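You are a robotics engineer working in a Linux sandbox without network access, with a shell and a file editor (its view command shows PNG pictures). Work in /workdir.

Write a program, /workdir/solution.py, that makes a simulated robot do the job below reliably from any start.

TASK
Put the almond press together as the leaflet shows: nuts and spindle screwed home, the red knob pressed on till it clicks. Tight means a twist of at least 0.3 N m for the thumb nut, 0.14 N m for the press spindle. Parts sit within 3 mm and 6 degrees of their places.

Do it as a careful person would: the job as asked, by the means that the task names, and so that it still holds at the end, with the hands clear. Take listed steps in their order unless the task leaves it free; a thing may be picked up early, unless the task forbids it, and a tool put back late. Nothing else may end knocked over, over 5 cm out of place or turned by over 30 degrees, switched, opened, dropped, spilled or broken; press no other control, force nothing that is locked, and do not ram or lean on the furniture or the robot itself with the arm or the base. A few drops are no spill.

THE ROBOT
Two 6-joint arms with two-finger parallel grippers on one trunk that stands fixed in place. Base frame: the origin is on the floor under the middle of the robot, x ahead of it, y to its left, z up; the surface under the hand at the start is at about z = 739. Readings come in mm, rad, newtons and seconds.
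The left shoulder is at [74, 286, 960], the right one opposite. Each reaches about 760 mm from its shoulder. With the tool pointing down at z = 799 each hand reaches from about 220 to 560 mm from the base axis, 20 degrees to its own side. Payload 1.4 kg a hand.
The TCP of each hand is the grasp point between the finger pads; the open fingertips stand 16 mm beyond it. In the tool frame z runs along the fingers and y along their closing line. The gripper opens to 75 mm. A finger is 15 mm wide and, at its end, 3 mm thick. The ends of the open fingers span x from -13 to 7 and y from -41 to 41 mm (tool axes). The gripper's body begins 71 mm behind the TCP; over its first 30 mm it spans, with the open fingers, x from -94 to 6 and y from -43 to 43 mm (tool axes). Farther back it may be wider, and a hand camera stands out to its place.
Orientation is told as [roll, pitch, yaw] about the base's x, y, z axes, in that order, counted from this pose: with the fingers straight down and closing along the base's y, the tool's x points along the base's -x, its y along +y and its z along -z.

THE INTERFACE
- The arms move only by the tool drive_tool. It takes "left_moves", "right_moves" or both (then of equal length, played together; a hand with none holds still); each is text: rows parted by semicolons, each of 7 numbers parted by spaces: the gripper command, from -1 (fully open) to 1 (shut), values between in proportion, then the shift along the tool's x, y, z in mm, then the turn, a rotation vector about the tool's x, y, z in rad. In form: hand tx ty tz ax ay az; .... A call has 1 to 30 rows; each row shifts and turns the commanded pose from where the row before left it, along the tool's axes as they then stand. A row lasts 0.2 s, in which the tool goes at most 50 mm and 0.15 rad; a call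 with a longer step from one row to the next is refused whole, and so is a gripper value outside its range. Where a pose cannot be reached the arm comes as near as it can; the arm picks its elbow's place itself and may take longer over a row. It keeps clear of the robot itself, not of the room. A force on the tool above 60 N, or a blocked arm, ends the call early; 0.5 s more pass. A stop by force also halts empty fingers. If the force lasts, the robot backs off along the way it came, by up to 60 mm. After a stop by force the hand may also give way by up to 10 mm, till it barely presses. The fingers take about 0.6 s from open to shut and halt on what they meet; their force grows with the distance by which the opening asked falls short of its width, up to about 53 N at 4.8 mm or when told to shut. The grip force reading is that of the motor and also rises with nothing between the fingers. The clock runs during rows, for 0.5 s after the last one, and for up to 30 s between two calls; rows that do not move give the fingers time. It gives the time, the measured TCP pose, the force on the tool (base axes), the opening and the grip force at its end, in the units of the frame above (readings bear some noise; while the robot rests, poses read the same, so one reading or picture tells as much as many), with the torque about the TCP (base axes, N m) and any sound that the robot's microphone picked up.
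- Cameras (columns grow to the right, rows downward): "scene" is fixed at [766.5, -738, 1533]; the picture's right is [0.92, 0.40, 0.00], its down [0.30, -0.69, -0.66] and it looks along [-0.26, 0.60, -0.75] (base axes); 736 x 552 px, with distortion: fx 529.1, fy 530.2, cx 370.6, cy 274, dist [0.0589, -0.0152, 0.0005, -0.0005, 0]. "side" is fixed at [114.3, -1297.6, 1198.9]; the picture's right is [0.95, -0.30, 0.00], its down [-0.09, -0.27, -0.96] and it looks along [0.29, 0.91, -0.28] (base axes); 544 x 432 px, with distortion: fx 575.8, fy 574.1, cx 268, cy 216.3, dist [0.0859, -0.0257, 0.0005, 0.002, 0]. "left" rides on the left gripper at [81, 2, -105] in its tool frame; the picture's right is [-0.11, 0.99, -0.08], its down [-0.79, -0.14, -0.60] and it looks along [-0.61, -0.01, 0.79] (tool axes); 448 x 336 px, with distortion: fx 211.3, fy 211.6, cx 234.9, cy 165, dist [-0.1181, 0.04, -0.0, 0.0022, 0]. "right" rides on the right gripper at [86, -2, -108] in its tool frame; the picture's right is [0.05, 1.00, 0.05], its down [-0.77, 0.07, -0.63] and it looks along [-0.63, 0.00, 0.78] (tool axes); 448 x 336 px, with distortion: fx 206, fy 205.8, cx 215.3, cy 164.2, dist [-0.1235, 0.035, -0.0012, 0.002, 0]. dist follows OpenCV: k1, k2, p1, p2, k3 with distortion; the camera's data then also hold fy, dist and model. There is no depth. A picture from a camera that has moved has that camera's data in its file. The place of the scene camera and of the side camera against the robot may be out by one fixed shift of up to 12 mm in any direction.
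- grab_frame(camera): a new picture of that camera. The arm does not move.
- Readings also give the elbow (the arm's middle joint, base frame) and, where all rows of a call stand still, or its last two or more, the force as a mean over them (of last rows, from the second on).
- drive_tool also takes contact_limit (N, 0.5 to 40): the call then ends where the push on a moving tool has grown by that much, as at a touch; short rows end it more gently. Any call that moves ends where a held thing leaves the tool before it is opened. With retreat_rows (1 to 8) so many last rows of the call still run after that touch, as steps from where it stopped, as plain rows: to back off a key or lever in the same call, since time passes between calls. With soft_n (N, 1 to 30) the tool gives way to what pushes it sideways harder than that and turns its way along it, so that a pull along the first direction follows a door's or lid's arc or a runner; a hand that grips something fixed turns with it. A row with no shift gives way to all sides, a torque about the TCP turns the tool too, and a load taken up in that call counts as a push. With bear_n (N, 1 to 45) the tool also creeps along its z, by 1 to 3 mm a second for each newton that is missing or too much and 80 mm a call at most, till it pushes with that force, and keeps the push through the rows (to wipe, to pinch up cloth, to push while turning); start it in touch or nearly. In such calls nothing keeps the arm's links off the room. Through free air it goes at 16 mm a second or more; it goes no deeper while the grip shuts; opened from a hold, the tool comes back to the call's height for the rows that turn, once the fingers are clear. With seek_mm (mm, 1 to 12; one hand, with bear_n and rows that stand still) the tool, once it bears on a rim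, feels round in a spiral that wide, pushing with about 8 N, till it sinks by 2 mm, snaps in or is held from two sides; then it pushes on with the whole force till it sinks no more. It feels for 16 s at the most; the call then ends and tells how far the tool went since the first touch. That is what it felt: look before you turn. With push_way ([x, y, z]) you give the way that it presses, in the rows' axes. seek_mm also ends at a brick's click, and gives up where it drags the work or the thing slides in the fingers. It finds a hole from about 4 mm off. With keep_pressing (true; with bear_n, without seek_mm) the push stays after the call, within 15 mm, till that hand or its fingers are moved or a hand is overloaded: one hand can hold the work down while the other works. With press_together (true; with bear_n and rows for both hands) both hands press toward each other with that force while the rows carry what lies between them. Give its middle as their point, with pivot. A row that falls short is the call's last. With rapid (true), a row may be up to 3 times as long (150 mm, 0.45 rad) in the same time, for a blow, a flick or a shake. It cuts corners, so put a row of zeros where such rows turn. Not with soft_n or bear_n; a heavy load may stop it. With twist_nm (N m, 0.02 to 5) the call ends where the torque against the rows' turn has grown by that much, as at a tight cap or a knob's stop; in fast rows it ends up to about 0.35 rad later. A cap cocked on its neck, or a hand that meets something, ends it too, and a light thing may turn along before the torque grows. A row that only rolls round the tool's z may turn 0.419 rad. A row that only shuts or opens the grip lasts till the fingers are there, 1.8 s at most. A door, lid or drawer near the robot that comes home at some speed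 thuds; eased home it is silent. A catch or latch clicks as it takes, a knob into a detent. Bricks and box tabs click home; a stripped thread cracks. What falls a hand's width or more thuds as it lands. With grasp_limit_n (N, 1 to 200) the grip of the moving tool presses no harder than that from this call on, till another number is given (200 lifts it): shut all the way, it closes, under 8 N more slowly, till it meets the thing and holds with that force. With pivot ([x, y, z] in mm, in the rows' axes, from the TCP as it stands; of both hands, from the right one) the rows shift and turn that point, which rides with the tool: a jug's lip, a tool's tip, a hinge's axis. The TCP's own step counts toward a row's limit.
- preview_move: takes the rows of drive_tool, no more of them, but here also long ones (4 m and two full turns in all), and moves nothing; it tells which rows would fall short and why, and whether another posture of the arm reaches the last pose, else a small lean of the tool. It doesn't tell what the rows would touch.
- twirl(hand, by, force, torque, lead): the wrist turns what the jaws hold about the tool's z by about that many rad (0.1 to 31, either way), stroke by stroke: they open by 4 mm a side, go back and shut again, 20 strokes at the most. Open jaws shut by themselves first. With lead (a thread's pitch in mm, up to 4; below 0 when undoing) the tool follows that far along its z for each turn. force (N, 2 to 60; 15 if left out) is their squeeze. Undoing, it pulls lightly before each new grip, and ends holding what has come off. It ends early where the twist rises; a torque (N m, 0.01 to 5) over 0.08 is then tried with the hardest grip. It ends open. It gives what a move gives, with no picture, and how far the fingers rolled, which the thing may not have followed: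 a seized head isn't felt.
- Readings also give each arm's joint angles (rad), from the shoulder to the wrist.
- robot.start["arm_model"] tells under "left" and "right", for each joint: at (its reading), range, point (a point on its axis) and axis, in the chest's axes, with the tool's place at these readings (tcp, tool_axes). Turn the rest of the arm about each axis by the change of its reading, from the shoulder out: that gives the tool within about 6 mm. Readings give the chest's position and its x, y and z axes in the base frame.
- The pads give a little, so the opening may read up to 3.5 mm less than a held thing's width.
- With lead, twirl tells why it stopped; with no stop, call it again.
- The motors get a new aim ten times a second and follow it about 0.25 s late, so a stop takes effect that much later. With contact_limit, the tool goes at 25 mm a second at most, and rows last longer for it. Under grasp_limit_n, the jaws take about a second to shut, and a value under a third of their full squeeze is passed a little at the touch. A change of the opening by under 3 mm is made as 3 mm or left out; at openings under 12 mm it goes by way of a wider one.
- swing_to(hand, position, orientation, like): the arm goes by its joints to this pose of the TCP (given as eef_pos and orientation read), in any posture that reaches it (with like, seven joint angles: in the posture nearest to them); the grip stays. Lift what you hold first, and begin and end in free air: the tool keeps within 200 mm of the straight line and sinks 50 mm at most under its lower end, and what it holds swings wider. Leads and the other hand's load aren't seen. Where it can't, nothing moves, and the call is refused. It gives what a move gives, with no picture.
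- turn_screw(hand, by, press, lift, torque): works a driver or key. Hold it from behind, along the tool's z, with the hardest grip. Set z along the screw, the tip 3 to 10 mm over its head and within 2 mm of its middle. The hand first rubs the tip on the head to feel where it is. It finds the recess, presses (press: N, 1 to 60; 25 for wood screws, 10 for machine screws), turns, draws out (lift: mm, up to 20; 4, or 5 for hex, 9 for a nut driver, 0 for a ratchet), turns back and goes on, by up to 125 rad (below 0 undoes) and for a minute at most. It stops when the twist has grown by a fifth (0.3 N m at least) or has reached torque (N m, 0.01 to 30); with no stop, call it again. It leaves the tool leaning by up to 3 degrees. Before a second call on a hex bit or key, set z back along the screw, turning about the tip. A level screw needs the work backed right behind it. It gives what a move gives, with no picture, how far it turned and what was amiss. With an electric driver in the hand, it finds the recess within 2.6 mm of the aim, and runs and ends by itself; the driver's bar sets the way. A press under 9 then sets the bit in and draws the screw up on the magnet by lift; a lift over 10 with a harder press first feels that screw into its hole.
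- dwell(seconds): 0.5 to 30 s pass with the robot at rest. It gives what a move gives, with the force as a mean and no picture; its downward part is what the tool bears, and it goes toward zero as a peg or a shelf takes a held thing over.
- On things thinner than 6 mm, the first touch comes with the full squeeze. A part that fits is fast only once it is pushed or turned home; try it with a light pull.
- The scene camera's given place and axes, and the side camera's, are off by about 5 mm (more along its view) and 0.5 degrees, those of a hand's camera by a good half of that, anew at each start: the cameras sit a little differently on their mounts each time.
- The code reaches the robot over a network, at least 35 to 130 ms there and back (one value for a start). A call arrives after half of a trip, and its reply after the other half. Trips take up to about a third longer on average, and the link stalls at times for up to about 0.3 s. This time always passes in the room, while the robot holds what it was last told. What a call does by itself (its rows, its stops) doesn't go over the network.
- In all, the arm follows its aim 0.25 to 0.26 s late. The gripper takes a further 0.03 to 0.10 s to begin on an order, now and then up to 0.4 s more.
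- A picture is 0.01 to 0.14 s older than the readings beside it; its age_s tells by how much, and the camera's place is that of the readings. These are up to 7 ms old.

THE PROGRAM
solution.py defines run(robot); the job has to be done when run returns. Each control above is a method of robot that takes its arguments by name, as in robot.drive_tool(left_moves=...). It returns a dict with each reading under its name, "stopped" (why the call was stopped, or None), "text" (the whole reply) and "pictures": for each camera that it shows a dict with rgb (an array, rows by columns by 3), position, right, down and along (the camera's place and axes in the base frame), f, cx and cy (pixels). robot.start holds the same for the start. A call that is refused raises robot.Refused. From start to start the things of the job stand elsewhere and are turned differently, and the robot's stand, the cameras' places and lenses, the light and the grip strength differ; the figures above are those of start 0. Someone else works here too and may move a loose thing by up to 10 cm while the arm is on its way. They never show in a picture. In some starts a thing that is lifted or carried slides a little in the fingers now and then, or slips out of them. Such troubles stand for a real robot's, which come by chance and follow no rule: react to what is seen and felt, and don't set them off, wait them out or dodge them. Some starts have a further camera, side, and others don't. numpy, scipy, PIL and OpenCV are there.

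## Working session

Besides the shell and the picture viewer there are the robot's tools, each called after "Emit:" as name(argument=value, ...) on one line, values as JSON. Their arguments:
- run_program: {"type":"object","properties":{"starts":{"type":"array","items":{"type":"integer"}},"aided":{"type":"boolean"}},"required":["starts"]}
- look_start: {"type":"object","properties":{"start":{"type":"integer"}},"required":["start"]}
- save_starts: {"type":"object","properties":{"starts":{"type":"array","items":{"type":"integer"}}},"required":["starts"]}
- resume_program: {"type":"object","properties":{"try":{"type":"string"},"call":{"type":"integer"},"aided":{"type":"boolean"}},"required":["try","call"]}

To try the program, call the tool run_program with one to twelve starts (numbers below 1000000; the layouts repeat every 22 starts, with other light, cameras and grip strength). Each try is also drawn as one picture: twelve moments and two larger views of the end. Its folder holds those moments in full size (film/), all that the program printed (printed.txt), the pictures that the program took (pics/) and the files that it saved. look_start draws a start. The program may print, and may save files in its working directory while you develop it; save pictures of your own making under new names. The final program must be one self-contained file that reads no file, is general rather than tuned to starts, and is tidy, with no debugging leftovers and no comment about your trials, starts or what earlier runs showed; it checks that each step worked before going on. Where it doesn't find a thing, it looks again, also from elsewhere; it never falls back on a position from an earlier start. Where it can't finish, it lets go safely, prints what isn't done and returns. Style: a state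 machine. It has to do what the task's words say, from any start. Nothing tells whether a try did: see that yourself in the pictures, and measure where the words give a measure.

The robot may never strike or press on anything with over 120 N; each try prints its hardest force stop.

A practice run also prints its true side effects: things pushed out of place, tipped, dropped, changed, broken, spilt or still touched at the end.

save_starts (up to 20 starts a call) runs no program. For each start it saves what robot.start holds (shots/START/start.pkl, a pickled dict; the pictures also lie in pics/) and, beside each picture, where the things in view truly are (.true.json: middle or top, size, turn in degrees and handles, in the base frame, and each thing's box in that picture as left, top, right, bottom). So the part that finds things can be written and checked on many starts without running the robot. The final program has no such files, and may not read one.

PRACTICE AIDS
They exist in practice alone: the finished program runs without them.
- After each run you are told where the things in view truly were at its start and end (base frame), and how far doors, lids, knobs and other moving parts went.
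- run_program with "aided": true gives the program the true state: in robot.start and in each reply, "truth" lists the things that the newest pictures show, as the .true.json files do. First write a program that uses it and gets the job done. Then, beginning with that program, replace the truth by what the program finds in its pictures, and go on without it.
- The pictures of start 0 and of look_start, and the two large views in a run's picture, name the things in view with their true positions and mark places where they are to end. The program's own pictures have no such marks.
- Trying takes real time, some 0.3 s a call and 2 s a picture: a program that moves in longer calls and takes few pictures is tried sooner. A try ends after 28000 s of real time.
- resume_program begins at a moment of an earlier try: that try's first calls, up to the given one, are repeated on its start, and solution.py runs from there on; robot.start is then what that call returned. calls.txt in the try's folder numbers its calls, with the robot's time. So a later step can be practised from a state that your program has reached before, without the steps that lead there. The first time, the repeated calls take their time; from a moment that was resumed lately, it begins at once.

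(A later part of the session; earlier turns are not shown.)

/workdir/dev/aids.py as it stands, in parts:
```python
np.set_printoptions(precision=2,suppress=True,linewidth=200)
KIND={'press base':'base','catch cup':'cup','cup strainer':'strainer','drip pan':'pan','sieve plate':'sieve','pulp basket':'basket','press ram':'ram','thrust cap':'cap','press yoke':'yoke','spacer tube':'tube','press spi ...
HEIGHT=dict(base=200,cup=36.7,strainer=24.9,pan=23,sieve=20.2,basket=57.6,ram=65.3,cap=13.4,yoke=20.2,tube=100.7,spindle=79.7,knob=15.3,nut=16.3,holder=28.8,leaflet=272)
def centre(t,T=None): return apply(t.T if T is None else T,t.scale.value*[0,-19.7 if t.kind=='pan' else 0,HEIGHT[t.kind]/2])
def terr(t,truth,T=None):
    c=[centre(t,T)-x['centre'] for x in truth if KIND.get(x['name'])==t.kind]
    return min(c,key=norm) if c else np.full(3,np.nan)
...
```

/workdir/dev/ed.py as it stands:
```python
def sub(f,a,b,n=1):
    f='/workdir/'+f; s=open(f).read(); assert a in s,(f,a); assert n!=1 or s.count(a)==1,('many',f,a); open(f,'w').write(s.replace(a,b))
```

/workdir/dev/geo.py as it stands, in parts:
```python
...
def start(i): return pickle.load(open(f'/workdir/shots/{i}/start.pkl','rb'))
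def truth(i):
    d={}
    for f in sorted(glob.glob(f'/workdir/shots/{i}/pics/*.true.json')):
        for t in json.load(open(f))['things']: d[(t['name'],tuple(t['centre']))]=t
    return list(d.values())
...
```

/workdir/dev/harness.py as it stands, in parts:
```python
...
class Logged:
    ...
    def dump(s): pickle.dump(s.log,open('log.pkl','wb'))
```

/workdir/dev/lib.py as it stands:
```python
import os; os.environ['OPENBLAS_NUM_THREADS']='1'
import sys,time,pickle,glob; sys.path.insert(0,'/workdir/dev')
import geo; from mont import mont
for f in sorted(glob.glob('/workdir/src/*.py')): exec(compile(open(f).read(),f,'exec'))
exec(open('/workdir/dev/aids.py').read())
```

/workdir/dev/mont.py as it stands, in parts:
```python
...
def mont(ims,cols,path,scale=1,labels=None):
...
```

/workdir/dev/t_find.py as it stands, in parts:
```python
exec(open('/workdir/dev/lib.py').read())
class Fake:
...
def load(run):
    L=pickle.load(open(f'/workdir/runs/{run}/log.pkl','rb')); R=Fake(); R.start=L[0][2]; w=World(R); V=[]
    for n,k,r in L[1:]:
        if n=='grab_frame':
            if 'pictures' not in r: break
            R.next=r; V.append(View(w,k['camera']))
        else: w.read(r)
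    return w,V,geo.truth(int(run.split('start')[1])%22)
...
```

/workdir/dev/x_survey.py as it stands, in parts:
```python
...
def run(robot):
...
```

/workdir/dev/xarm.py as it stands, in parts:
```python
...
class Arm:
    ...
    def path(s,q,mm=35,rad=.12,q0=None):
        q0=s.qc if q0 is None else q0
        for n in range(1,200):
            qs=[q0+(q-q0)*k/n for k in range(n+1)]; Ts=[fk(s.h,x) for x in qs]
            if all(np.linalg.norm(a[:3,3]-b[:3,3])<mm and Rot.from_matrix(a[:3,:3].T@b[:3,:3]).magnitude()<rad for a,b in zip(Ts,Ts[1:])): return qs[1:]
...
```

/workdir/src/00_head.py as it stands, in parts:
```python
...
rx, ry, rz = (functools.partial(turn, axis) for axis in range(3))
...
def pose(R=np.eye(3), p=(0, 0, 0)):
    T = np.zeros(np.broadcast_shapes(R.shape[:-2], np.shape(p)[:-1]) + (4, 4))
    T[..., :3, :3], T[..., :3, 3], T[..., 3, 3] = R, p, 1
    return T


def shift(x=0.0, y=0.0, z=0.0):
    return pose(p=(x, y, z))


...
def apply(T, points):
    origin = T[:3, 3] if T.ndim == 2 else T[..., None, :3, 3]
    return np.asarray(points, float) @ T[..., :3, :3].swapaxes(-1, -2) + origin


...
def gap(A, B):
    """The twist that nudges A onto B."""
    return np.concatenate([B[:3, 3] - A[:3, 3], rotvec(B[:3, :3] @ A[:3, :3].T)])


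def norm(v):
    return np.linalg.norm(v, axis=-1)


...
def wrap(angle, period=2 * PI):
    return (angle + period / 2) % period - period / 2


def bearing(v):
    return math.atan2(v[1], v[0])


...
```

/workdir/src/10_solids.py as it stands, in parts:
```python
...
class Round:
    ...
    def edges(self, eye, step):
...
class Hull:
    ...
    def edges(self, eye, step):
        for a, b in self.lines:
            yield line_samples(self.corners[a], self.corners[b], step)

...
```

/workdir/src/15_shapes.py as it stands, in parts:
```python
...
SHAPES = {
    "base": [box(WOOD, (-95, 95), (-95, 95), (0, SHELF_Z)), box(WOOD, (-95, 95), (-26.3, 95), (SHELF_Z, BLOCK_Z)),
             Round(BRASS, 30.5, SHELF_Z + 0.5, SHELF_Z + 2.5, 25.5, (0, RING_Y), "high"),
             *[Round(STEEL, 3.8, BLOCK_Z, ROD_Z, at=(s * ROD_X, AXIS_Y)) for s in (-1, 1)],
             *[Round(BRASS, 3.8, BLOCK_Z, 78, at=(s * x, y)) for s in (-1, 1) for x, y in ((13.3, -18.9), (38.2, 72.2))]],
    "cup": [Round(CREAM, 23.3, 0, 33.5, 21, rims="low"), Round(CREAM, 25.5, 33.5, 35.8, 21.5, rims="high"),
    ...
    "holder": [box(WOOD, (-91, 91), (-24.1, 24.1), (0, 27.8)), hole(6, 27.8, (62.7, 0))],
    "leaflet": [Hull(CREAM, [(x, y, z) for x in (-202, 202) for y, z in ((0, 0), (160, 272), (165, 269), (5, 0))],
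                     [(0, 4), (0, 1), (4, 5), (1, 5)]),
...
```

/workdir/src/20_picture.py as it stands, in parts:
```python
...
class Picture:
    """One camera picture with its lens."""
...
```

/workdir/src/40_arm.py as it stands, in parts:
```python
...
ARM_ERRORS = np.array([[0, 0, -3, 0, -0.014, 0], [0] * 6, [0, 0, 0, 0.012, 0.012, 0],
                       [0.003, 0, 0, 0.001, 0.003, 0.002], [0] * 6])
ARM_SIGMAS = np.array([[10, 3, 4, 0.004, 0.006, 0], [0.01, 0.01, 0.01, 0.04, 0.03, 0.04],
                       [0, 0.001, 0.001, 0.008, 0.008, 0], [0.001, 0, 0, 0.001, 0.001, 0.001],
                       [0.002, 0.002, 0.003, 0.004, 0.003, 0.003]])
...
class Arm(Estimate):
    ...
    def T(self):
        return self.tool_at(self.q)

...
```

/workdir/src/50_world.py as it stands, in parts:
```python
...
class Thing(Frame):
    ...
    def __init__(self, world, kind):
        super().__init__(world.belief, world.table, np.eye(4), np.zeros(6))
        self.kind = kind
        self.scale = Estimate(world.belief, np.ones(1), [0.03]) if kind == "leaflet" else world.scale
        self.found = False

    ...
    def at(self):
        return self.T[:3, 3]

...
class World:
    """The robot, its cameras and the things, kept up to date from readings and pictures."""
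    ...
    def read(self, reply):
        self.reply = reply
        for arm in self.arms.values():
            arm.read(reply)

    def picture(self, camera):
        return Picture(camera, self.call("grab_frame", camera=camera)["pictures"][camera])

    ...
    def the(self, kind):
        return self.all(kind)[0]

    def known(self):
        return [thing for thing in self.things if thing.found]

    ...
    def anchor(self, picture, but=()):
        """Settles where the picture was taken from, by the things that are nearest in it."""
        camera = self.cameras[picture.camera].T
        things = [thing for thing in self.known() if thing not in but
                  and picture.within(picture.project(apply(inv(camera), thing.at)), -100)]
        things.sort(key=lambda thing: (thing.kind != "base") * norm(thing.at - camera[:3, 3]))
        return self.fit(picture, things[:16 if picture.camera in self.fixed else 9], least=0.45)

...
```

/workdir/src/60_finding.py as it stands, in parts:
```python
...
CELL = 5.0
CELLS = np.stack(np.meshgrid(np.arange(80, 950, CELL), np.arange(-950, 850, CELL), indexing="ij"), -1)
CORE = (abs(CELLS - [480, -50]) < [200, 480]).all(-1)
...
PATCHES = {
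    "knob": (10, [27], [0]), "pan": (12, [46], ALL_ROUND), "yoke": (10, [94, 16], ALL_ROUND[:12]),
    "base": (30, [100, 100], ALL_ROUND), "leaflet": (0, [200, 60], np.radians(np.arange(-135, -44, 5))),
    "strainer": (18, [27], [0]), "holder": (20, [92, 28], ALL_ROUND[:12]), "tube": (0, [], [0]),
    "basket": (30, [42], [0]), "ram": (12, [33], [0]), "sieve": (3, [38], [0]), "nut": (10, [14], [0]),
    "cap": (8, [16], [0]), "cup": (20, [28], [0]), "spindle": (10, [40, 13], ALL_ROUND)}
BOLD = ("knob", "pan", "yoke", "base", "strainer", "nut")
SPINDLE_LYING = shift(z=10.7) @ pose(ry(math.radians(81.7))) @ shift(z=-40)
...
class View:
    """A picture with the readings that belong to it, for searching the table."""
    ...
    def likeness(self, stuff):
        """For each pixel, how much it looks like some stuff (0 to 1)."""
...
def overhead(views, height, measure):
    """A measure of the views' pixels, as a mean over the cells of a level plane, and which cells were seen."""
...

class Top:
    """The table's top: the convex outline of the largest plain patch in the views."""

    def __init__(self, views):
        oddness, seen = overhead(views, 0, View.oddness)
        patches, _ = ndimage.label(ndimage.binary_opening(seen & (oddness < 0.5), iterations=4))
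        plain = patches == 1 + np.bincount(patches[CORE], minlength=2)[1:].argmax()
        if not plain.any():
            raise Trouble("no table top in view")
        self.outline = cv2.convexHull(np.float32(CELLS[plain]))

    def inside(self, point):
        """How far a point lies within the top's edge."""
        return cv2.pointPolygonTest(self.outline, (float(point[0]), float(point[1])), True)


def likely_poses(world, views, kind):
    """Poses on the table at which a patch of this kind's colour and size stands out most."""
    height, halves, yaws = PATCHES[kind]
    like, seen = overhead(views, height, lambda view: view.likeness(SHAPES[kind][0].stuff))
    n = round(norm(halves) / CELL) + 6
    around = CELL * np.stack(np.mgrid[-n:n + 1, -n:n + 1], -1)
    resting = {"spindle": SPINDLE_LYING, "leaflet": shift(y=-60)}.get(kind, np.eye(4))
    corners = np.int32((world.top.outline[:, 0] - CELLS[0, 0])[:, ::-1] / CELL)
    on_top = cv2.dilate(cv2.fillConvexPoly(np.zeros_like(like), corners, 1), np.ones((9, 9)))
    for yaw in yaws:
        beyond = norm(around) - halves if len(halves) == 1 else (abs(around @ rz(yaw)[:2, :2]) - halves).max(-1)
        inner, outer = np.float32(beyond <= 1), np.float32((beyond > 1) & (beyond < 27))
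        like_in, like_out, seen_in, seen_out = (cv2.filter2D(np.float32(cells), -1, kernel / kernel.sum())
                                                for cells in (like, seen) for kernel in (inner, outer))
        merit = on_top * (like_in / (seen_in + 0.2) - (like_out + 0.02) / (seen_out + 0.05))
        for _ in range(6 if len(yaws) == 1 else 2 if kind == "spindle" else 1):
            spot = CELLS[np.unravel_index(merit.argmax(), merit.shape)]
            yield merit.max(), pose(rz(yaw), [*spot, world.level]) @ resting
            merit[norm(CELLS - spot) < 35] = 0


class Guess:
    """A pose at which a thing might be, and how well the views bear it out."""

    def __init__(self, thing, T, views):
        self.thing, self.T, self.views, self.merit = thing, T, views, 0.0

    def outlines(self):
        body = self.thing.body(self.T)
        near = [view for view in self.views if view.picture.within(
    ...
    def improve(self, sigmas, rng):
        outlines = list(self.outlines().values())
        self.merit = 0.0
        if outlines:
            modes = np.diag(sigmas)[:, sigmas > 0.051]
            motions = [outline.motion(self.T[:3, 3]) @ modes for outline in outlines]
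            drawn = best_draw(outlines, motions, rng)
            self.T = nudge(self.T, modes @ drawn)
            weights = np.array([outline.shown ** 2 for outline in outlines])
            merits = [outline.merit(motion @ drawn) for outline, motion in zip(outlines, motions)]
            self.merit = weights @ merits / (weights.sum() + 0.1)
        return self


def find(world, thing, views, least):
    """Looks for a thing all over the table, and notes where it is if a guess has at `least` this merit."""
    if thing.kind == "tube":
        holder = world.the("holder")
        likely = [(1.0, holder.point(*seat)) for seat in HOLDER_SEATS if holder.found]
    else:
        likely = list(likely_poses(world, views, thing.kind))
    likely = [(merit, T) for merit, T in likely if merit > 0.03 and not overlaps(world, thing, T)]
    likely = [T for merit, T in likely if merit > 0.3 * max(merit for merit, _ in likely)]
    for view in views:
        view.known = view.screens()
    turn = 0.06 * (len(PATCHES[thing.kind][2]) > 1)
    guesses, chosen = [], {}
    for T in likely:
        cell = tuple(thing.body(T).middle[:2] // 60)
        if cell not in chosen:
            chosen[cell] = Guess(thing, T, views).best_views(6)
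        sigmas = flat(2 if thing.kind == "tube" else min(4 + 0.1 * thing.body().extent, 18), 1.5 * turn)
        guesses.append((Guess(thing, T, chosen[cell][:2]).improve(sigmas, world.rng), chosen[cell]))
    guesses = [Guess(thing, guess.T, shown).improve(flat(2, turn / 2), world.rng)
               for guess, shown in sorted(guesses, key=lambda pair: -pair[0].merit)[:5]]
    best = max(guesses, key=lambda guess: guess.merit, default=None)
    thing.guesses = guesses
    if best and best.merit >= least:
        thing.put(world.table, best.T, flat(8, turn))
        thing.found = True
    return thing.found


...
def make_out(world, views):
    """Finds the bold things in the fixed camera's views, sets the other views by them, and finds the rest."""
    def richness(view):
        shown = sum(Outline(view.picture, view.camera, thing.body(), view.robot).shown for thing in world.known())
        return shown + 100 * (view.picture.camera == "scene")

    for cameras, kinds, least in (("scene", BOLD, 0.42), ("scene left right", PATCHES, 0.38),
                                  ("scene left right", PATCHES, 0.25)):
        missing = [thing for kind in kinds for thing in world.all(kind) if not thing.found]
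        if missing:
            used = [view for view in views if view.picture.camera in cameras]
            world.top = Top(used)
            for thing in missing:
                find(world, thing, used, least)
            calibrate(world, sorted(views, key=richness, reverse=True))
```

```bash
cd /workdir
python3 - <<'E'
import sys; sys.path.insert(0,'/workdir/dev')
from ed import sub
sub('src/15_shapes.py','for x in (-202, 202) for y, z in ((0, 0), (160, 272), (165, 269), (5, 0))]','for x in (-210, 210) for y, z in ((0, 0), (163, 266), (168, 263), (5, 0))]')
sub('src/50_world.py','np.ones(1), [0.03])','np.ones(1), [0.04])')
E
cat > dev/t_cache.py <<'E'
exec(open('/workdir/dev/t_find.py').read().split('_find=find')[0])
RUNS=['008_start66']+[f'007_start{i}' for i in range(45,50)]+[f'008_start{i}' for i in range(72,79)]+[f'009_start{i}' for i in range(79,86)]
for k in ('leaflet','sieve','cup','spindle','basket','tube','holder','ram','cap'): PATCHES.pop(k)
for i in range(int(sys.argv[1]),20,2):
    w,V,TH=load(RUNS[i]); make_out(w,V); w.robot=None
    for v in V: v.picture.slope_cache={}
    pickle.dump((w,V,TH),open(f'/tmp/c{i}.pkl','wb'))
    print(i,[t.kind for t in w.things if t.kind in PATCHES and (not t.found or norm(terr(t,TH))>25)],np.array([np.mean(list(v.qualities.values()) or [0]) for v in V]).round(1))
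E
(python3 dev/t_cache.py 0 & python3 dev/t_cache.py 1; wait) 2>&1 | sort -n
```

```text
0 [] [0.8 0.8 0.8 0.7 1.  0.9 0.8 0.8 0.8 0.8 0.9 0.9 0.8]
1 [] [0.9 0.9 0.9 0.7 0.8 0.9 1.  0.9 0.8 0.8 0.9 0.9 0.9]
2 [] [0.9 0.9 0.9 0.8 0.9 0.8 0.8 0.9 0.9 0.9 0.8 0.8 0.9]
3 [] [0.9 0.9 0.8 0.9 0.9 0.8 0.8 0.8 0.8 0.8 0.8 0.8 0.9]
4 [] [0.9 0.8 0.9 0.8 0.9 0.9 0.9 0.9 0.9 0.9 0.9 0.9 0.9]
5 [] [0.9 0.9 0.9 0.9 0.9 0.9 0.9 0.8 0.8 0.8 0.9 0.9 0.9]
6 [] [0.9 0.8 0.9 0.9 0.8 0.9 0.9 0.9 0.8 0.8 0.9 0.8 0.9]
7 [] [0.9 0.8 0.8 0.9 0.7 0.8 0.8 0.8 0.8 0.9 0.9 0.9 0.9]
8 [] [0.9 0.9 0.9 0.9 0.9 0.9 0.9 0.9 0.9 0.9 0.9 0.9 0.9]
9 [] [0.9 0.8 0.8 0.8 0.8 0.8 0.8 0.9 0.9 0.9 0.9 0.9 0.9]
10 [] [0.9 0.9 0.8 0.9 0.9 0.8 0.8 0.9 0.9 1.  0.9 0.8 0.9]
11 [] [0.9 0.9 0.9 0.9 0.8 0.9 0.9 0.9 0.8 0.8 0.9 0.9 0.9]
12 ['pan', 'knob'] [0.9 0.9 0.8 0.8 0.8 0.8 0.8 0.8 1.  0.9 0.8 0.8 0.9]
13 [] [0.9 0.9 0.9 0.9 0.9 0.7 0.8 0.8 0.  0.  0.8 0.8 0.9]
14 [] [0.8 0.9 0.9 0.9 0.9 0.9 0.9 0.8 0.8 0.9 0.8 0.9 0.8]
15 [] [0.9 0.8 0.8 0.8 0.8 0.9 0.8 0.8 0.9 0.8 0.8 0.8 0.9]
16 [] [0.9 0.8 1.  0.9 0.9 0.9 0.9 0.8 0.8 0.9 0.9 0.9 0.9]
17 [] [0.8 0.8 0.9 0.8 0.8 0.8 0.8 0.8 0.8 0.9 0.8 0.8 0.9]
18 [] [0.9 0.9 0.8 0.9 0.8 0.9 0.9 0.8 0.8 0.8 0.9 0.8 0.8]
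19 ['pan', 'knob'] [0.9 0.8 0.8 0.9 0.9 0.9 0.9 0.8 0.8 0.8 0.9 0.9 0.9]
```

```bash
cd /workdir && cat > dev/t_maps.py <<'E'
exec(open('/workdir/dev/lib.py').read())
ims=[]
for i in map(int,sys.argv[1:]):
    w,V,TH=pickle.load(open(f'/tmp/c{i}.pkl','rb')); V=[v for v in V if v.picture.camera!='side']
    a,seen=overhead(V,0,lambda v:np.minimum(v.busy/.25,1)); b,_=overhead(V,0,lambda v:np.minimum(norm(v.tones*np.float32([1,3,2])),1))
    im=np.ascontiguousarray(np.uint8(255*np.dstack([a,b,~seen])))
    top=Top(V); cv2.polylines(im,[np.int32((top.outline[:,0]-CELLS[0,0])[:,::-1]/CELL)],True,(0,255,255),1)
    ims.append(im[::-1,::-1])
    print(i,[(t.kind,t.found,t.at.round()) for t in w.things if t.kind in('pan','knob') and norm(terr(t,TH))>25])
mont(ims,4,'/workdir/v/a.png',1,sys.argv[1:])
E
python3 dev/t_maps.py $(seq 0 19) | grep "("
```

```text
12 [('pan', False, array([ -0.,  -0., 742.])), ('knob', False, array([ -0.,  -0., 742.]))]
19 [('pan', True, array([459., 442., 736.])), ('knob', True, array([336., 701., 736.]))]
```

View /workdir/v/a.png

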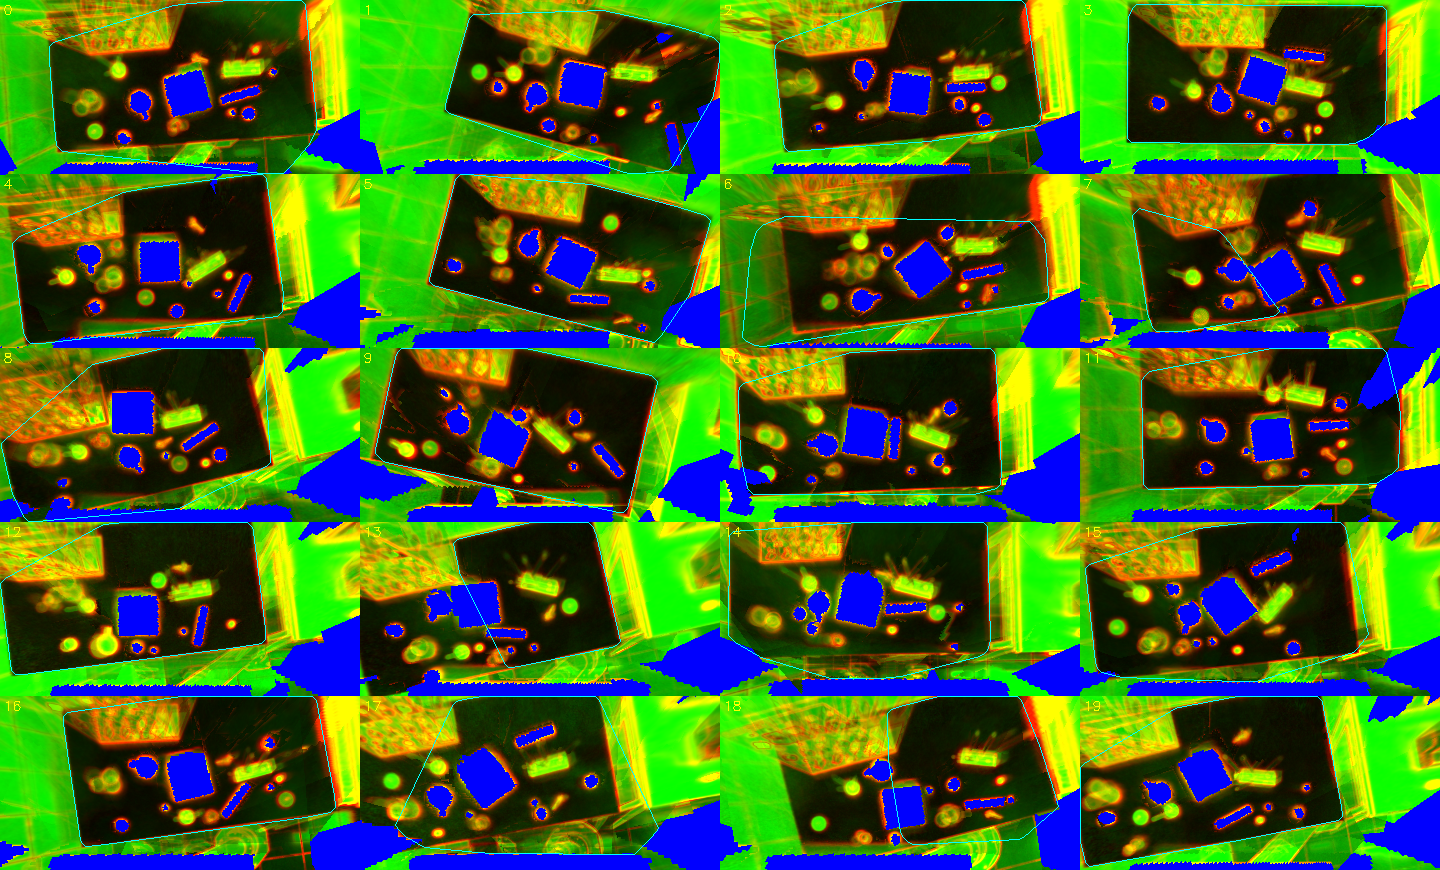

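```bash
cd /workdir && python3 - <<'E'
import sys,re; sys.path.insert(0,'/workdir/dev')
from ed import sub
s=open('src/60_finding.py').read()
a=s.index('class Top:'); b=s.index('class Guess:')
s=s[:a]+'''class Top:
    """The table's top, from the steps between plain and odd that its near edge and its ends make."""

    def __init__(self, views):
        oddness, seen = overhead(views, 0, View.oddness)
        places = np.arange(-1100, 1100, CELL)

        def rises(along, chosen):
            total, count = (np.convolve(np.histogram(along[chosen], places, weights=weights[chosen])[0], np.ones(6), "same")
                            for weights in (oddness, 1.0 * seen))
            mean = total / np.maximum(count, 1)
            return (np.roll(mean, -3) - np.roll(mean, 5)) * np.minimum(np.roll(count, -3), np.roll(count, 5))

        fits = []
        for yaw in np.radians(np.arange(-36, 37)):
            u, v = np.moveaxis(CELLS @ rz(yaw)[:2, :2], -1, 0)
            near_rises = rises(-u, abs(v - v[CORE].mean()) < 550) * (abs(places[1:] + 200) < 150)
            near = -places[near_rises.argmax()]
            left, right = (rises(s * v, abs(u - near - 250) < 230) for s in (1, -1))
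            widths = places[1:, None] + places[1:]
            ends = (left[:, None] + right) * (abs(widths - TABLE_WIDTH) < 0.05 * TABLE_WIDTH)
            i, j = np.unravel_index(ends.argmax(), ends.shape)
            fits.append((near_rises.max() + ends.max(), yaw, near, places[i], -places[j]))
        _, self.yaw, self.near, self.left, self.right = max(fits)

    def inside(self, points):
        """How far points lie within the top's edges."""
        u, v = np.moveaxis(np.asarray(points)[..., :2] @ rz(self.yaw)[:2, :2], -1, 0)
        return np.min([u - self.near, self.near + TABLE_DEPTH - u, self.left - v, v - self.right], axis=0)


def likely_poses(world, views, kind):
    """Poses on the table at which a patch of this kind's colour and size stands out most."""
    height, halves, yaws = PATCHES[kind]
    like, seen = overhead(views, height, lambda view: view.likeness(SHAPES[kind][0].stuff))
    n = round(norm(halves) / CELL) + 6
    around = CELL * np.stack(np.mgrid[-n:n + 1, -n:n + 1], -1)
    resting = {"spindle": SPINDLE_LYING, "leaflet": shift(y=-halves[-1])}.get(kind, np.eye(4))
    on_top = world.top.inside(CELLS) > (120 if kind == "leaflet" else 0)
    for yaw in yaws:
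        local = around @ rz(yaw)[:2, :2]
        beyond = norm(around) - halves if len(halves) == 1 else (abs(local) - halves).max(-1)
        inner, outer = np.float32(beyond <= 1), np.float32((beyond > 1) & (beyond < 27))
        if kind == "leaflet":
            outer *= local[..., 1] < 0
        like_in, like_out, seen_in, seen_out = (cv2.filter2D(np.float32(cells), -1, kernel / kernel.sum())
                                                for cells in (like, seen) for kernel in (inner, outer))
        merit = on_top * (like_in / (seen_in + 0.2) - (like_out + 0.02) / (seen_out + 0.05))
        for _ in range(6 if len(yaws) == 1 else 2 if kind == "spindle" else 1):
            spot = CELLS[np.unravel_index(merit.argmax(), merit.shape)]
            yield merit.max(), pose(rz(yaw), [*spot, world.level]) @ resting
            merit[norm(CELLS - spot) < 35] = 0


'''+s[b:]
s=s.replace('"leaflet": (0, [200, 60], np.radians(np.arange(-135, -44, 5)))','"leaflet": (0, [215, 35], np.radians(np.arange(-130, -49, 3)))')
s=s.replace('CORE = ','TABLE_WIDTH, TABLE_DEPTH = 1300.0, 700.0\nCORE = ')
open('src/60_finding.py','w').write(s)
sub('dev/t_maps.py',"cv2.polylines(im,[np.int32((top.outline[:,0]-CELLS[0,0])[:,::-1]/CELL)],True,(0,255,255),1)","im[abs(top.inside(CELLS))<3]=(0,255,255); w.top=top; t0=time.time(); m,T=max(likely_poses(w,V,'leaflet'),key=lambda p:p[0]); cv2.polylines(im,[np.int32((apply(T,[[-210,0,0],[210,0,0]])[:,:2]-CELLS[0,0])[:,::-1]/CELL)],False,(255,255,255),1); print(i,round(np.degrees(top.yaw)),top.near,top.left-top.right,'leaf %.2f'%m,(T[:2,3]@rz(top.yaw)[:2,:2]-[top.near,top.left]).round(),round(np.degrees(bearing(T[:,0])-top.yaw)))")
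E
python3 dev/t_maps.py $(seq 0 19) | grep leaf
```

```text
0 4 230.0 1300.0 leaf 0.45 [ 458. -401.] -89
1 -14 265.0 1285.0 leaf 0.40 [ 366. -786.] -83
2 6 235.0 1295.0 leaf 0.49 [ 459. -367.] -88
3 0 220.0 1310.0 leaf 0.38 [ 485. -481.] -88
4 6 190.0 1290.0 leaf 0.35 [ 458. -341.] -88
5 -14 255.0 1280.0 leaf 0.41 [ 461. -435.] -89
6 6 215.0 1305.0 leaf 0.41 [ 460. -355.] -88
7 9 215.0 1290.0 leaf 0.39 [ 465. -389.] -85
8 13 235.0 1295.0 leaf 0.34 [ 294. -805.] -89
9 -11 225.0 1295.0 leaf 0.39 [ 480. -373.] -86
10 3 240.0 1290.0 leaf 0.41 [ 477. -330.] -88
11 1 255.0 1290.0 leaf 0.43 [ 412. -697.] -98
12 7 270.0 1280.0 leaf 0.36 [ 441. -301.] -92
13 12 230.0 1280.0 leaf 0.40 [ 450. -316.] -94
14 -2 225.0 1280.0 leaf 0.43 [ 499. -347.] -83
15 6 240.0 1305.0 leaf 0.38 [ 464. -355.] -91
16 8 250.0 1295.0 leaf 0.49 [ 464. -367.] -93
17 11 280.0 1270.0 leaf 0.43 [ 474. -338.] -90
18 13 170.0 1300.0 leaf 0.38 [ 447. -374.] -86
19 11 235.0 1305.0 leaf 0.44 [ 484. -365.] -84
```

View /workdir/v/a.png

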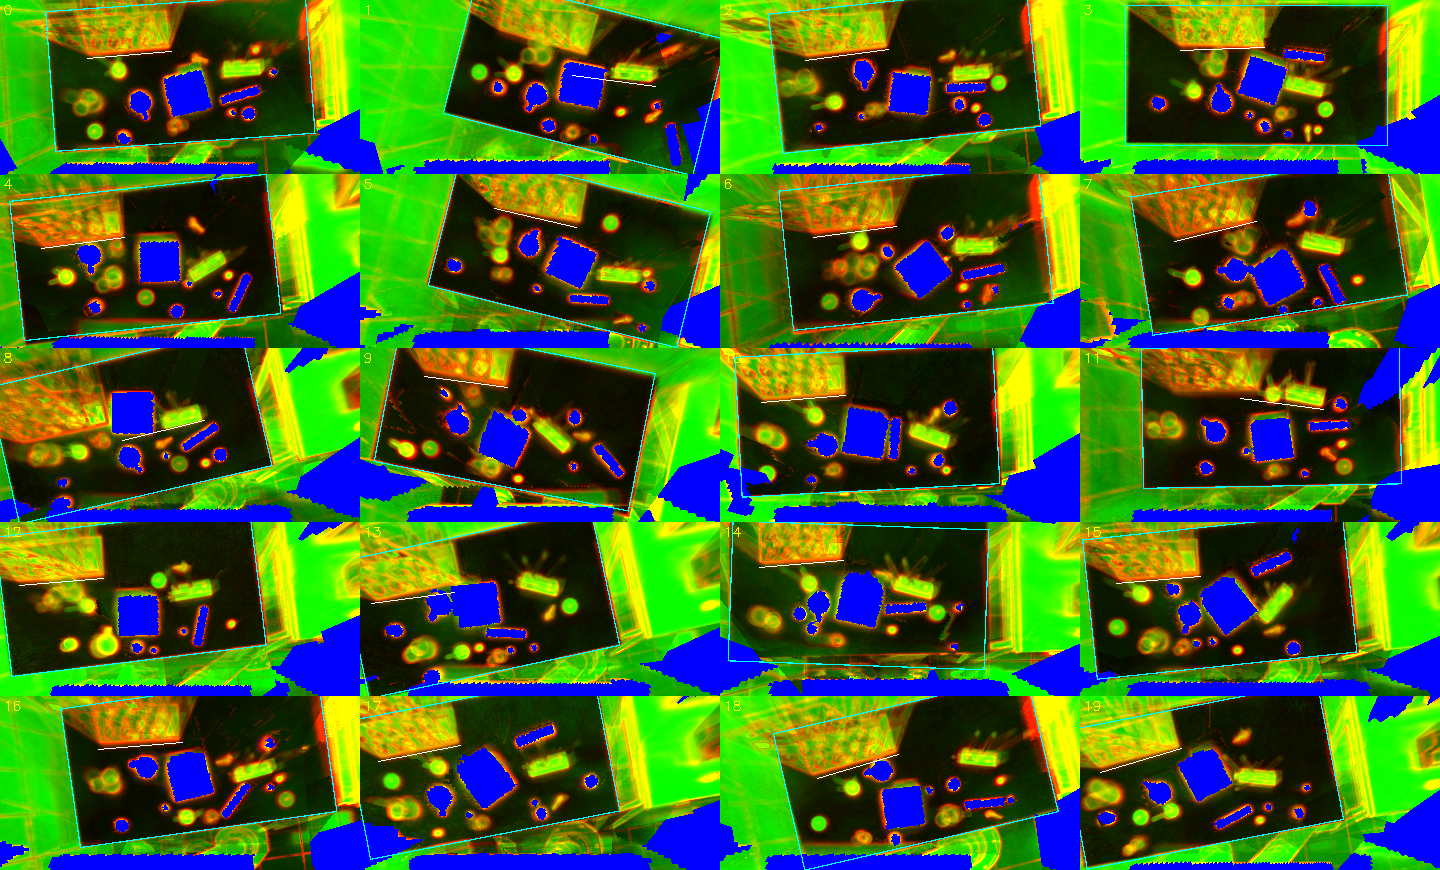

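```bash
cd /workdir && python3 - <<'E'
import sys,re; sys.path.insert(0,'/workdir/dev')
from ed import sub
f='src/60_finding.py'
sub(f,'''            total, count = (np.convolve(np.histogram(along[chosen], places, weights=weights[chosen])[0], np.ones(6), "same")
                            for weights in (oddness, 1.0 * seen))
            mean = total / np.maximum(count, 1)
            return (np.roll(mean, -3) - np.roll(mean, 5)) * np.minimum(np.roll(count, -3), np.roll(count, 5))
''','''            total, count = (np.histogram(along[chosen], places, weights=cells[chosen])[0] for cells in (oddness, 1.0 * seen))
            mean = total / np.maximum(count, 1)
            outer, inner = (np.mean([np.roll(mean, -k) for k in steps], axis=0) for steps in ((0, 0, 1, 2), range(-8, -1)))
            return (outer - 1.5 * inner) * np.minimum(count, np.roll(count, 8))
''')
sub(f,'[215, 35]','[215, 70]')
sub(f,'outer *= local[..., 1] < 0','outer *= local[..., 1] < -20')
sub(f,'(120 if kind == "leaflet" else 0)','(100 if kind == "leaflet" else 0)')
E
python3 dev/t_maps.py $(seq 0 19) | grep leaf | paste - -; python3 - <<'E'
exec(open('/workdir/dev/lib.py').read())
w,V,TH=pickle.load(open(f'/tmp/c14.pkl','rb'))
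mont([np.uint8(np.clip(V[i].picture.rgb-12,0,255)) for i in (2,6,7)],3,'/workdir/v/b.png')
E
```

```text
0 4 230.0 1305.0 leaf 0.45 [ 453. -403.] -89	1 -15 265.0 1290.0 leaf 0.34 [ 440. -422.] -85
2 6 240.0 1300.0 leaf 0.51 [ 449. -375.] -85	3 0 225.0 1310.0 leaf 0.39 [ 475. -482.] -88
4 7 185.0 1295.0 leaf 0.35 [ 417. -317.] -104	5 -14 255.0 1285.0 leaf 0.44 [ 451. -389.] -92
6 7 210.0 1255.0 leaf 0.38 [ 457. -355.] -89	7 9 210.0 1295.0 leaf 0.40 [ 461. -395.] -82
8 13 235.0 1295.0 leaf 0.29 [ 236. -276.] -98	9 -12 220.0 1300.0 leaf 0.40 [ 467. -373.] -85
10 3 235.0 1295.0 leaf 0.43 [ 472. -333.] -88	11 1 255.0 1290.0 leaf 0.42 [ 448. -361.] -92
12 8 270.0 1285.0 leaf 0.35 [ 444. -315.] -90	13 12 230.0 1290.0 leaf 0.45 [ 438. -305.] -97
14 0 290.0 1295.0 leaf 0.44 [ 445. -361.] -85	15 6 240.0 1310.0 leaf 0.37 [ 464. -358.] -91
16 8 250.0 1295.0 leaf 0.51 [ 454. -364.] -93	17 10 280.0 1280.0 leaf 0.45 [ 462. -349.] -86
18 14 165.0 1295.0 leaf 0.40 [ 433. -347.] -93	19 11 235.0 1310.0 leaf 0.48 [ 476. -360.] -87
```

View /workdir/v/b.png

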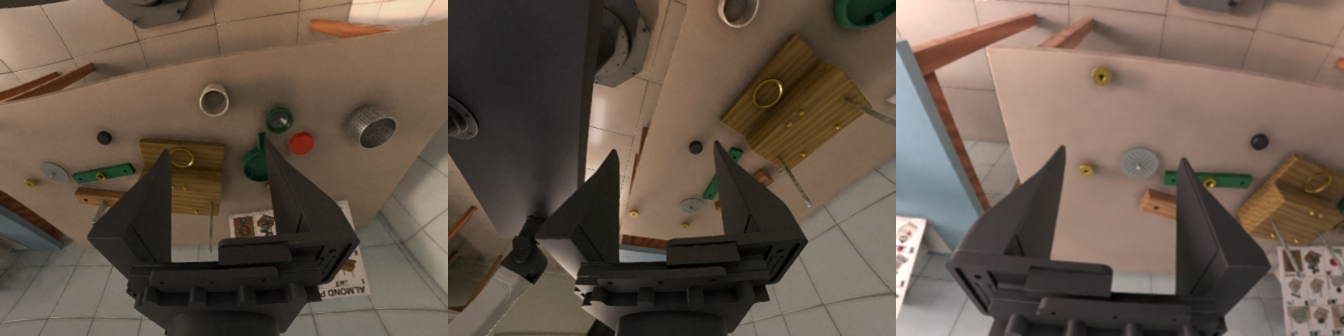

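```bash
cd /workdir && python3 - <<'E'
import sys,re; sys.path.insert(0,'/workdir/dev')
from ed import sub
f='src/60_finding.py'
sub(f,'''    on_top = world.top.inside(CELLS) > (100 if kind == "leaflet" else 0)
''','''    on_top = world.top.inside(CELLS) > 0
    if kind == "leaflet":
        on_top, yaws = (world.top.inside(CELLS) > 100) & (world.top.inside(CELLS - [450, 0]) > 0), yaws + world.top.yaw
''')
sub(f,'np.radians(np.arange(-130, -49, 3))','np.radians(np.arange(-99, -80, 3))')
sub(f,'''    likely = [T for merit, T in likely if merit > 0.3 * max(merit for merit, _ in likely)]
''','''    likely = [(merit, T) for merit, T in likely if merit > 0.3 * max(merit for merit, _ in likely)]
''')
sub(f,'''    for T in likely:
''','''    for patch, T in likely:
''')
sub(f,'Guess(thing, T, chosen[cell][:2]).improve','Guess(thing, T, chosen[cell][:2], patch).improve')
sub(f,'Guess(thing, guess.T, shown).improve','Guess(thing, guess.T, shown, guess.patch).improve')
sub(f,'''    def __init__(self, thing, T, views):
        self.thing, self.T, self.views, self.merit = thing, T, views, 0.0
''','''    def __init__(self, thing, T, views, patch=0.0):
        self.thing, self.T, self.views, self.patch, self.merit = thing, T, views, patch, 0.0
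''')
sub(f,'''            self.merit = weights @ merits / (weights.sum() + 0.1)
''','''            self.edge = weights @ merits / (weights.sum() + 0.2)
            self.merit = self.edge + 0.3 * self.patch
''')
sub(f,'likely = [(1.0, holder','likely = [(0.5, holder')
sub(f,'''(("scene", BOLD, 0.42), ("scene left right", PATCHES, 0.38),
                                  ("scene left right", PATCHES, 0.25)):''','''(("scene", BOLD, 0.42), ("scene left right", PATCHES, 0.42),
                                  ("scene left right", PATCHES, 0.25)):''')
sub(f,'if best and best.merit >= least:','if best and best.merit >= (0 if thing.kind == "leaflet" else least):')
sub('src/50_world.py','if thing not in but\n','if thing not in but and thing.kind != "leaflet"\n')
sub('dev/aids.py',"'spindle holder':'holder'","'spindle holder':'holder','almond press leaflet':'leaflet'")
sub('dev/aids.py',"leaflet=272","leaflet=266")
sub('dev/aids.py',"-19.7 if t.kind=='pan' else 0","dict(pan=-19.7,leaflet=96).get(t.kind,0)")
E
cat > dev/t_find.py <<'E'
exec(open('/workdir/dev/lib.py').read())
RUNS=['008_start66']+[f'007_start{i}' for i in range(45,50)]+[f'008_start{i}' for i in range(72,79)]+[f'009_start{i}' for i in range(79,86)]
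class Fake:
    Refused=ValueError
    def grab_frame(s,camera): return s.next
def load(run):
    L=pickle.load(open(f'/workdir/runs/{run}/log.pkl','rb')); R=Fake(); R.start=L[0][2]; w=World(R); V=[]; TH=list(geo.truth(int(run.split('start')[1])%22))
    for n,k,r in L[1:]:
        TH+=[t for t in r.get('truth',[]) if t['name'] not in [x['name'] for x in TH]]
        if n=='grab_frame':
            if 'pictures' not in r: break
            R.next=r; V.append(View(w,k['camera']))
        else: w.read(r)
    return w,V,TH
_find=find
OUT=[]
def yawerr(t,T):
    if t.kind!='spindle': return 0
    return abs(wrap(bearing(T[:3,2])-np.radians([x for x in TH if x['name']=='press spindle'][0]['yaw'])))
def find(w,t,views,least):
    r=_find(w,t,views,least); G=sorted(t.guesses,key=lambda g:-g.merit); del t.guesses
    OUT.append((t.kind,least,len(views),r,[(norm(terr(t,TH,g.T)[:2]),getattr(g,'edge',0),g.patch,yawerr(t,g.T)) for g in G])); return r
if __name__=='__main__':
  for i in map(int,sys.argv[1:]):
    OUT=[]; t0=time.time(); w,V,TH=load(RUNS[i]); make_out(w,V)
    b=[t for t in TH if t['name']=='press base'][0]
    E=np.array([terr(t,TH) for t in w.known() if t.kind!='leaflet']); 
    print(i,f'{time.time()-t0:.0f}s ds {w.size-sum(b["size"])/584:.3f} z {w.level-b["foot_top_z"][0]:.1f} err',np.nanmedian(E,0)[:2].round(),np.nanstd(E,0)[:2].round(1),'leaf',terr(w.the('leaflet'),TH)[:2].round(),'Qmin %.2f'%min(np.mean(list(v.qualities.values()) or [0]) for v in V),'missing',[t.kind for t in w.things if not t.found],'wrong',[t.kind for t in w.known() if norm(terr(t,TH))>30],flush=True)
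    w.robot=None
    for v in V: v.picture.slope_cache={}
    pickle.dump((w,V,TH),open(f'/tmp/d{i}.pkl','wb')); pickle.dump(OUT,open(f'/tmp/o{i}.pkl','wb'))
E
cat > dev/t_stats.py <<'E'
import pickle,numpy as np
O=[(i,*o) for i in range(20) for o in pickle.load(open(f'/tmp/o{i}.pkl','rb'))]
for k in dict.fromkeys(o[1] for o in O):
  for sc in (True,False):
    T=[];F=[]
    for i,kind,least,n,r,G in O:
        if kind!=k or (n<4)!=sc: continue
        t=[g for g in G if g[0]<32]; f=[g for g in G if g[0]>=45]
        if t: T.append(t[0][1:3])
        if f: F.append(f[0][1:3])
    if T:
        T=np.array(T);F=np.array(F or [(0,0)]); m=np.sort(T@[1,.3]); f=np.sort(F@[1,.3])[::-1]
        print(k,'scene' if sc else 'all',len(T),'edge',np.percentile(T[:,0],[0,50]).round(2),'patch',np.percentile(T[:,1],[0,50]).round(2),'tot',m[:3].round(2),'| false',F.max(0).round(2),f[:3].round(2))
E
(python3 dev/t_find.py $(seq 0 2 19) & python3 dev/t_find.py $(seq 1 2 19); wait) 2>&1 | sort -n; python3 dev/t_stats.py
```

```text
0 20s ds -0.001 z -1.2 err [4. 4.] [2.8 0.7] leaf [ 8. -2.] Qmin 0.76 missing [] wrong []
1 22s ds -0.001 z -0.8 err [3. 0.] [59.7 67. ] leaf [nan nan] Qmin 0.78 missing [] wrong ['spindle']
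2 19s ds -0.002 z -1.1 err [1. 5.] [11.6 42.5] leaf [8. 7.] Qmin 0.76 missing [] wrong ['spindle']
3 18s ds 0.004 z -1.5 err [-12.   7.] [59.7 11.1] leaf [nan nan] Qmin 0.78 missing [] wrong ['spindle']
4 17s ds 0.001 z -0.9 err [-1. -1.] [3.4 1.7] leaf [nan nan] Qmin 0.81 missing [] wrong []
5 15s ds 0.000 z 0.8 err [-4.  5.] [1.2 1.3] leaf [nan nan] Qmin 0.81 missing [] wrong []
6 19s ds 0.001 z -1.1 err [-15.   7.] [55.4 77.4] leaf [-14.   9.] Qmin 0.76 missing [] wrong ['spindle']
7 18s ds -0.000 z -1.0 err [2. 6.] [49.5  2.7] leaf [14. -2.] Qmin 0.71 missing [] wrong ['spindle']
8 21s ds 0.001 z -2.6 err [ -3. -10.] [61.2 23.3] leaf [-10.   3.] Qmin 0.81 missing ['sieve'] wrong ['spindle']
9 20s ds 0.012 z -7.5 err [22.  6.] [1.9 4.2] leaf [nan nan] Qmin 0.84 missing ['cup', 'basket'] wrong []
10 18s ds 0.012 z -5.1 err [6. 1.] [1.6 3. ] leaf [nan nan] Qmin 0.80 missing [] wrong []
11 19s ds 0.010 z -4.7 err [-2.  3.] [2.4 3.2] leaf [nan nan] Qmin 0.77 missing [] wrong []
12 21s ds 0.006 z -3.3 err [-3.  5.] [19.4 23.7] leaf [nan nan] Qmin 0.76 missing ['basket'] wrong ['spindle']
13 19s ds 0.001 z -2.6 err [13.  0.] [1.2 2.2] leaf [nan nan] Qmin 0.62 missing [] wrong []
14 21s ds -0.003 z -2.4 err [  4. -10.] [ 53.1 132.1] leaf [nan nan] Qmin 0.79 missing [] wrong ['spindle']
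15 21s ds 0.012 z -5.4 err [ 5. -1.] [3.7 3.7] leaf [nan nan] Qmin 0.66 missing [] wrong []
16 18s ds 0.005 z -1.9 err [-1. -2.] [16.8 69.7] leaf [nan nan] Qmin 0.77 missing [] wrong ['spindle']
17 21s ds -0.001 z -1.3 err [ 5. -2.] [0.8 1.5] leaf [nan nan] Qmin 0.76 missing [] wrong []
18 19s ds 0.005 z -0.8 err [-6. -0.] [73.5  4. ] leaf [-13.   9.] Qmin 0.79 missing [] wrong ['spindle']
19 20s ds 0.021 z -10.5 err [-9. 17.] [36.8 14.7] leaf [nan nan] Qmin 0.72 missing [] wrong ['cup', 'pan', 'sieve', 'basket', 'spindle', 'knob']
knob scene 17 edge [0.62 0.7 ] patch [0.27 0.64] tot [0.7  0.79 0.82] | false [0.63 0.41] [0.75]
pan scene 17 edge [0.2 0.6] patch [0.34 0.39] tot [0.3  0.53 0.53] | false [0.59 0.45] [0.71 0.64 0.63]
pan all 2 edge [0.46 0.56] patch [0.28 0.31] tot [0.54 0.77] | false [0.48 0.28] [0.57]
yoke scene 19 edge [0.35 0.47] patch [0.2  0.48] tot [0.41 0.48 0.5 ] | false [0.14 0.28] [0.22 0.19 0.17]
yoke all 1 edge [0.39 0.39] patch [0.2 0.2] tot [0.45] | false [-0.06  0.07] [-0.04]
base scene 18 edge [0.19 0.33] patch [0.22 0.36] tot [0.27 0.33 0.38] | false [0.35 0.56] [0.44 0.27 0.23]
base all 9 edge [0.27 0.37] patch [0.21 0.25] tot [0.34 0.36 0.42] | false [0.14 0.32] [0.21 0.19 0.1 ]
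strainer scene 19 edge [-0.15  0.46] patch [0.15 0.35] tot [-0.1   0.42  0.46] | false [0.12 0.26] [0.15 0.08 0.06]
strainer all 1 edge [0.39 0.39] patch [0.18 0.18] tot [0.44] | false [-0.19  0.07] [-0.17]
nut scene 37 edge [0.2  0.41] patch [0.34 0.56] tot [0.32 0.4  0.43] | false [0.36 0.46] [0.5  0.5  0.26]
nut all 3 edge [0.29 0.34] patch [0.45 0.5 ] tot [0.42 0.5  0.57] | false [-0.03  0.17] [0.02]
leaflet all 6 edge [0.3  0.45] patch [0.25 0.39] tot [0.41 0.53 0.57] | false [0.29 0.23] [0.36]
holder all 20 edge [0.36 0.46] patch [0.3  0.42] tot [0.46 0.48 0.5 ] | false [0.32 0.35] [0.37 0.16 0.15]
tube all 50 edge [0.17 0.3 ] patch [0.5 0.5] tot [0.32 0.37 0.37] | false [0.01 0.5 ] [0.16 0.16 0.16]
basket all 18 edge [0.28 0.53] patch [0.1  0.25] tot [0.34 0.52 0.54] | false [0.3  0.42] [0.42 0.34 0.33]
ram all 19 edge [0.43 0.53] patch [0.05 0.42] tot [0.5  0.53 0.55] | false [0.03 0.21] [0.08 0.06 0.06]
sieve all 18 edge [0.4  0.58] patch [0.22 0.39] tot [0.48 0.55 0.58] | false [0.4  0.37] [0.45 0.44 0.4 ]
cap all 20 edge [0.58 0.65] patch [0.48 0.59] tot [0.74 0.77 0.78] | false [0.34 0.33] [0.41 0.37 0.35]
cup all 18 edge [0.33 0.43] patch [0.19 0.27] tot [0.42 0.43 0.43] | false [0.34 0.31] [0.39 0.34 0.32]
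spindle all 36 edge [0.12 0.22] patch [0.26 0.36] tot [0.21 0.25 0.26] | false [0.32 0.4 ] [0.43 0.4  0.4 ]
```

```bash
cd /workdir && cat > dev/t_cal.py <<'E'
__name__='x'; exec(open('/workdir/dev/t_find.py').read())
_anchor=World.anchor
def anchor(w,p,but=()):
    r=_anchor(w,p,but); S=np.sqrt(np.diag(w.belief.spread))
    print(f'{p.camera[0]}{len(r)} {w.size-SC:.3f}/{S[0]:.3f} {w.level-Z:.1f}/{S[3]:.1f}',end=' | '); return r
World.anchor=anchor
_cal=calibrate
def calibrate(w,V):
    print([(t.kind,terr(t,TH).round()) for t in w.known() if norm(terr(t,TH))>30]); _cal(w,V); print()
for i in map(int,sys.argv[1:]):
    w,V,TH=load(RUNS[i]); b=[t for t in TH if t['name']=='press base'][0]; SC=sum(b["size"])/584; Z=b["foot_top_z"][0]; make_out(w,V)
    for a in w.arms.values(): print(((a.value-ARM_ERRORS)/(ARM_SIGMAS+1e-9))[:3].round(1).tolist(),gap(a.bracket,a.camera.value)*[1,1,1,1e3,1e3,1e3])
    for c in w.fixed: print(gap(Picture(c,w.robot.start['pictures'][c]).told,w.cameras[c].T)*[1,1,1,1e3,1e3,1e3])
E
python3 dev/t_cal.py 19
```

```text
[('base', array([-6., 49., -3.])), ('strainer', array([-9., 29., -6.])), ('yoke', array([-11.,  42.,  -5.])), ('nut', array([-9., 34., -5.])), ('knob', array([-14.,  75.,  -5.])), ('nut', array([-6., 30., -5.]))]
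s6 0.036/0.005 -8.4/6.4 | s6 0.038/0.005 -8.8/6.2 | s6 0.037/0.005 -7.7/6.1 | l4 0.033/0.005 -10.6/4.5 | r5 0.042/0.005 -14.2/4.6 | r5 0.041/0.005 -14.3/4.4 | l4 0.034/0.005 -10.1/3.7 | l4 0.028/0.004 -9.4/3.6 | r3 0.027/0.004 -9.0/3.5 | r3 0.027/0.004 -9.0/3.5 | l2 0.028/0.004 -9.1/3.5 | l2 0.027/0.004 -9.9/3.4 | r1 0.027/0.004 -10.1/3.4 | 
[('cup', array([-18.,  32.,  -9.])), ('pan', array([-13.,  32., -10.])), ('sieve', array([-21.,  31., -10.])), ('ram', array([-14.,  30.,  -9.])), ('knob', array([-19.,  39., -10.]))]
s14 0.026/0.003 -9.8/3.3 | s14 0.027/0.003 -10.0/3.3 | s14 0.023/0.003 -10.4/3.2 | l8 0.022/0.003 -10.4/3.2 | l8 0.022/0.003 -10.2/3.2 | r8 0.022/0.003 -10.9/3.2 | l5 0.022/0.003 -10.2/3.1 | r8 0.021/0.003 -10.2/3.1 | r6 0.022/0.003 -10.5/3.1 | l6 0.022/0.003 -10.3/3.1 | l6 0.022/0.003 -10.6/3.1 | r4 0.021/0.003 -10.4/3.1 | r3 0.022/0.003 -10.4/3.1 | 
[('cup', array([-16.,  29., -10.])), ('pan', array([-10.,  27., -11.])), ('sieve', array([-14.,  29., -10.])), ('basket', array([ -2.,  34., -10.])), ('ram', array([-12.,  26., -10.])), ('spindle', array([-160.,  -30.,  -11.])), ('knob', array([-16.,  32., -11.]))]
s16 0.022/0.003 -10.6/3.0 | s16 0.022/0.003 -10.6/3.0 | s16 0.022/0.003 -10.6/3.0 | l8 0.021/0.003 -10.5/3.0 | l8 0.021/0.003 -10.4/3.0 | r8 0.021/0.003 -10.6/3.0 | r6 0.021/0.003 -10.8/3.0 | l4 0.021/0.003 -10.6/3.0 | l7 0.021/0.003 -10.6/3.0 | r8 0.021/0.003 -10.6/3.0 | l6 0.021/0.003 -10.7/3.0 | r4 0.021/0.003 -10.5/3.0 | r4 0.021/0.003 -10.5/3.0 | 
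[[-0.5, 3.4, -0.0, -0.5, -1.3, -0.0], [0.3, 1.7, 0.9, 0.6, -1.9, 2.1], [-0.1, 0.2, 0.3, 0.3, 0.3, 0.1]] [ 0.55  0.48  0.82 -3.93  5.49  6.9 ]
[[-0.7, 4.0, 0.1, 0.4, 0.8, -0.0], [1.1, 0.6, 0.5, -0.1, 0.7, -1.8], [0.0, 0.3, 0.3, -0.5, 0.1, 0.0]] [ 2.28 -0.88 -2.04 -5.36  6.32 -1.76]
[  6.88   0.03  -3.88 -11.23   0.48  10.46]
[-11.75  19.28   7.87   9.37  14.47  11.71]/workdir/dev/t_cal.py:4: RuntimeWarning: invalid value encountered in sqrt
  r=_anchor(w,p,but); S=np.sqrt(np.diag(w.belief.spread))
```

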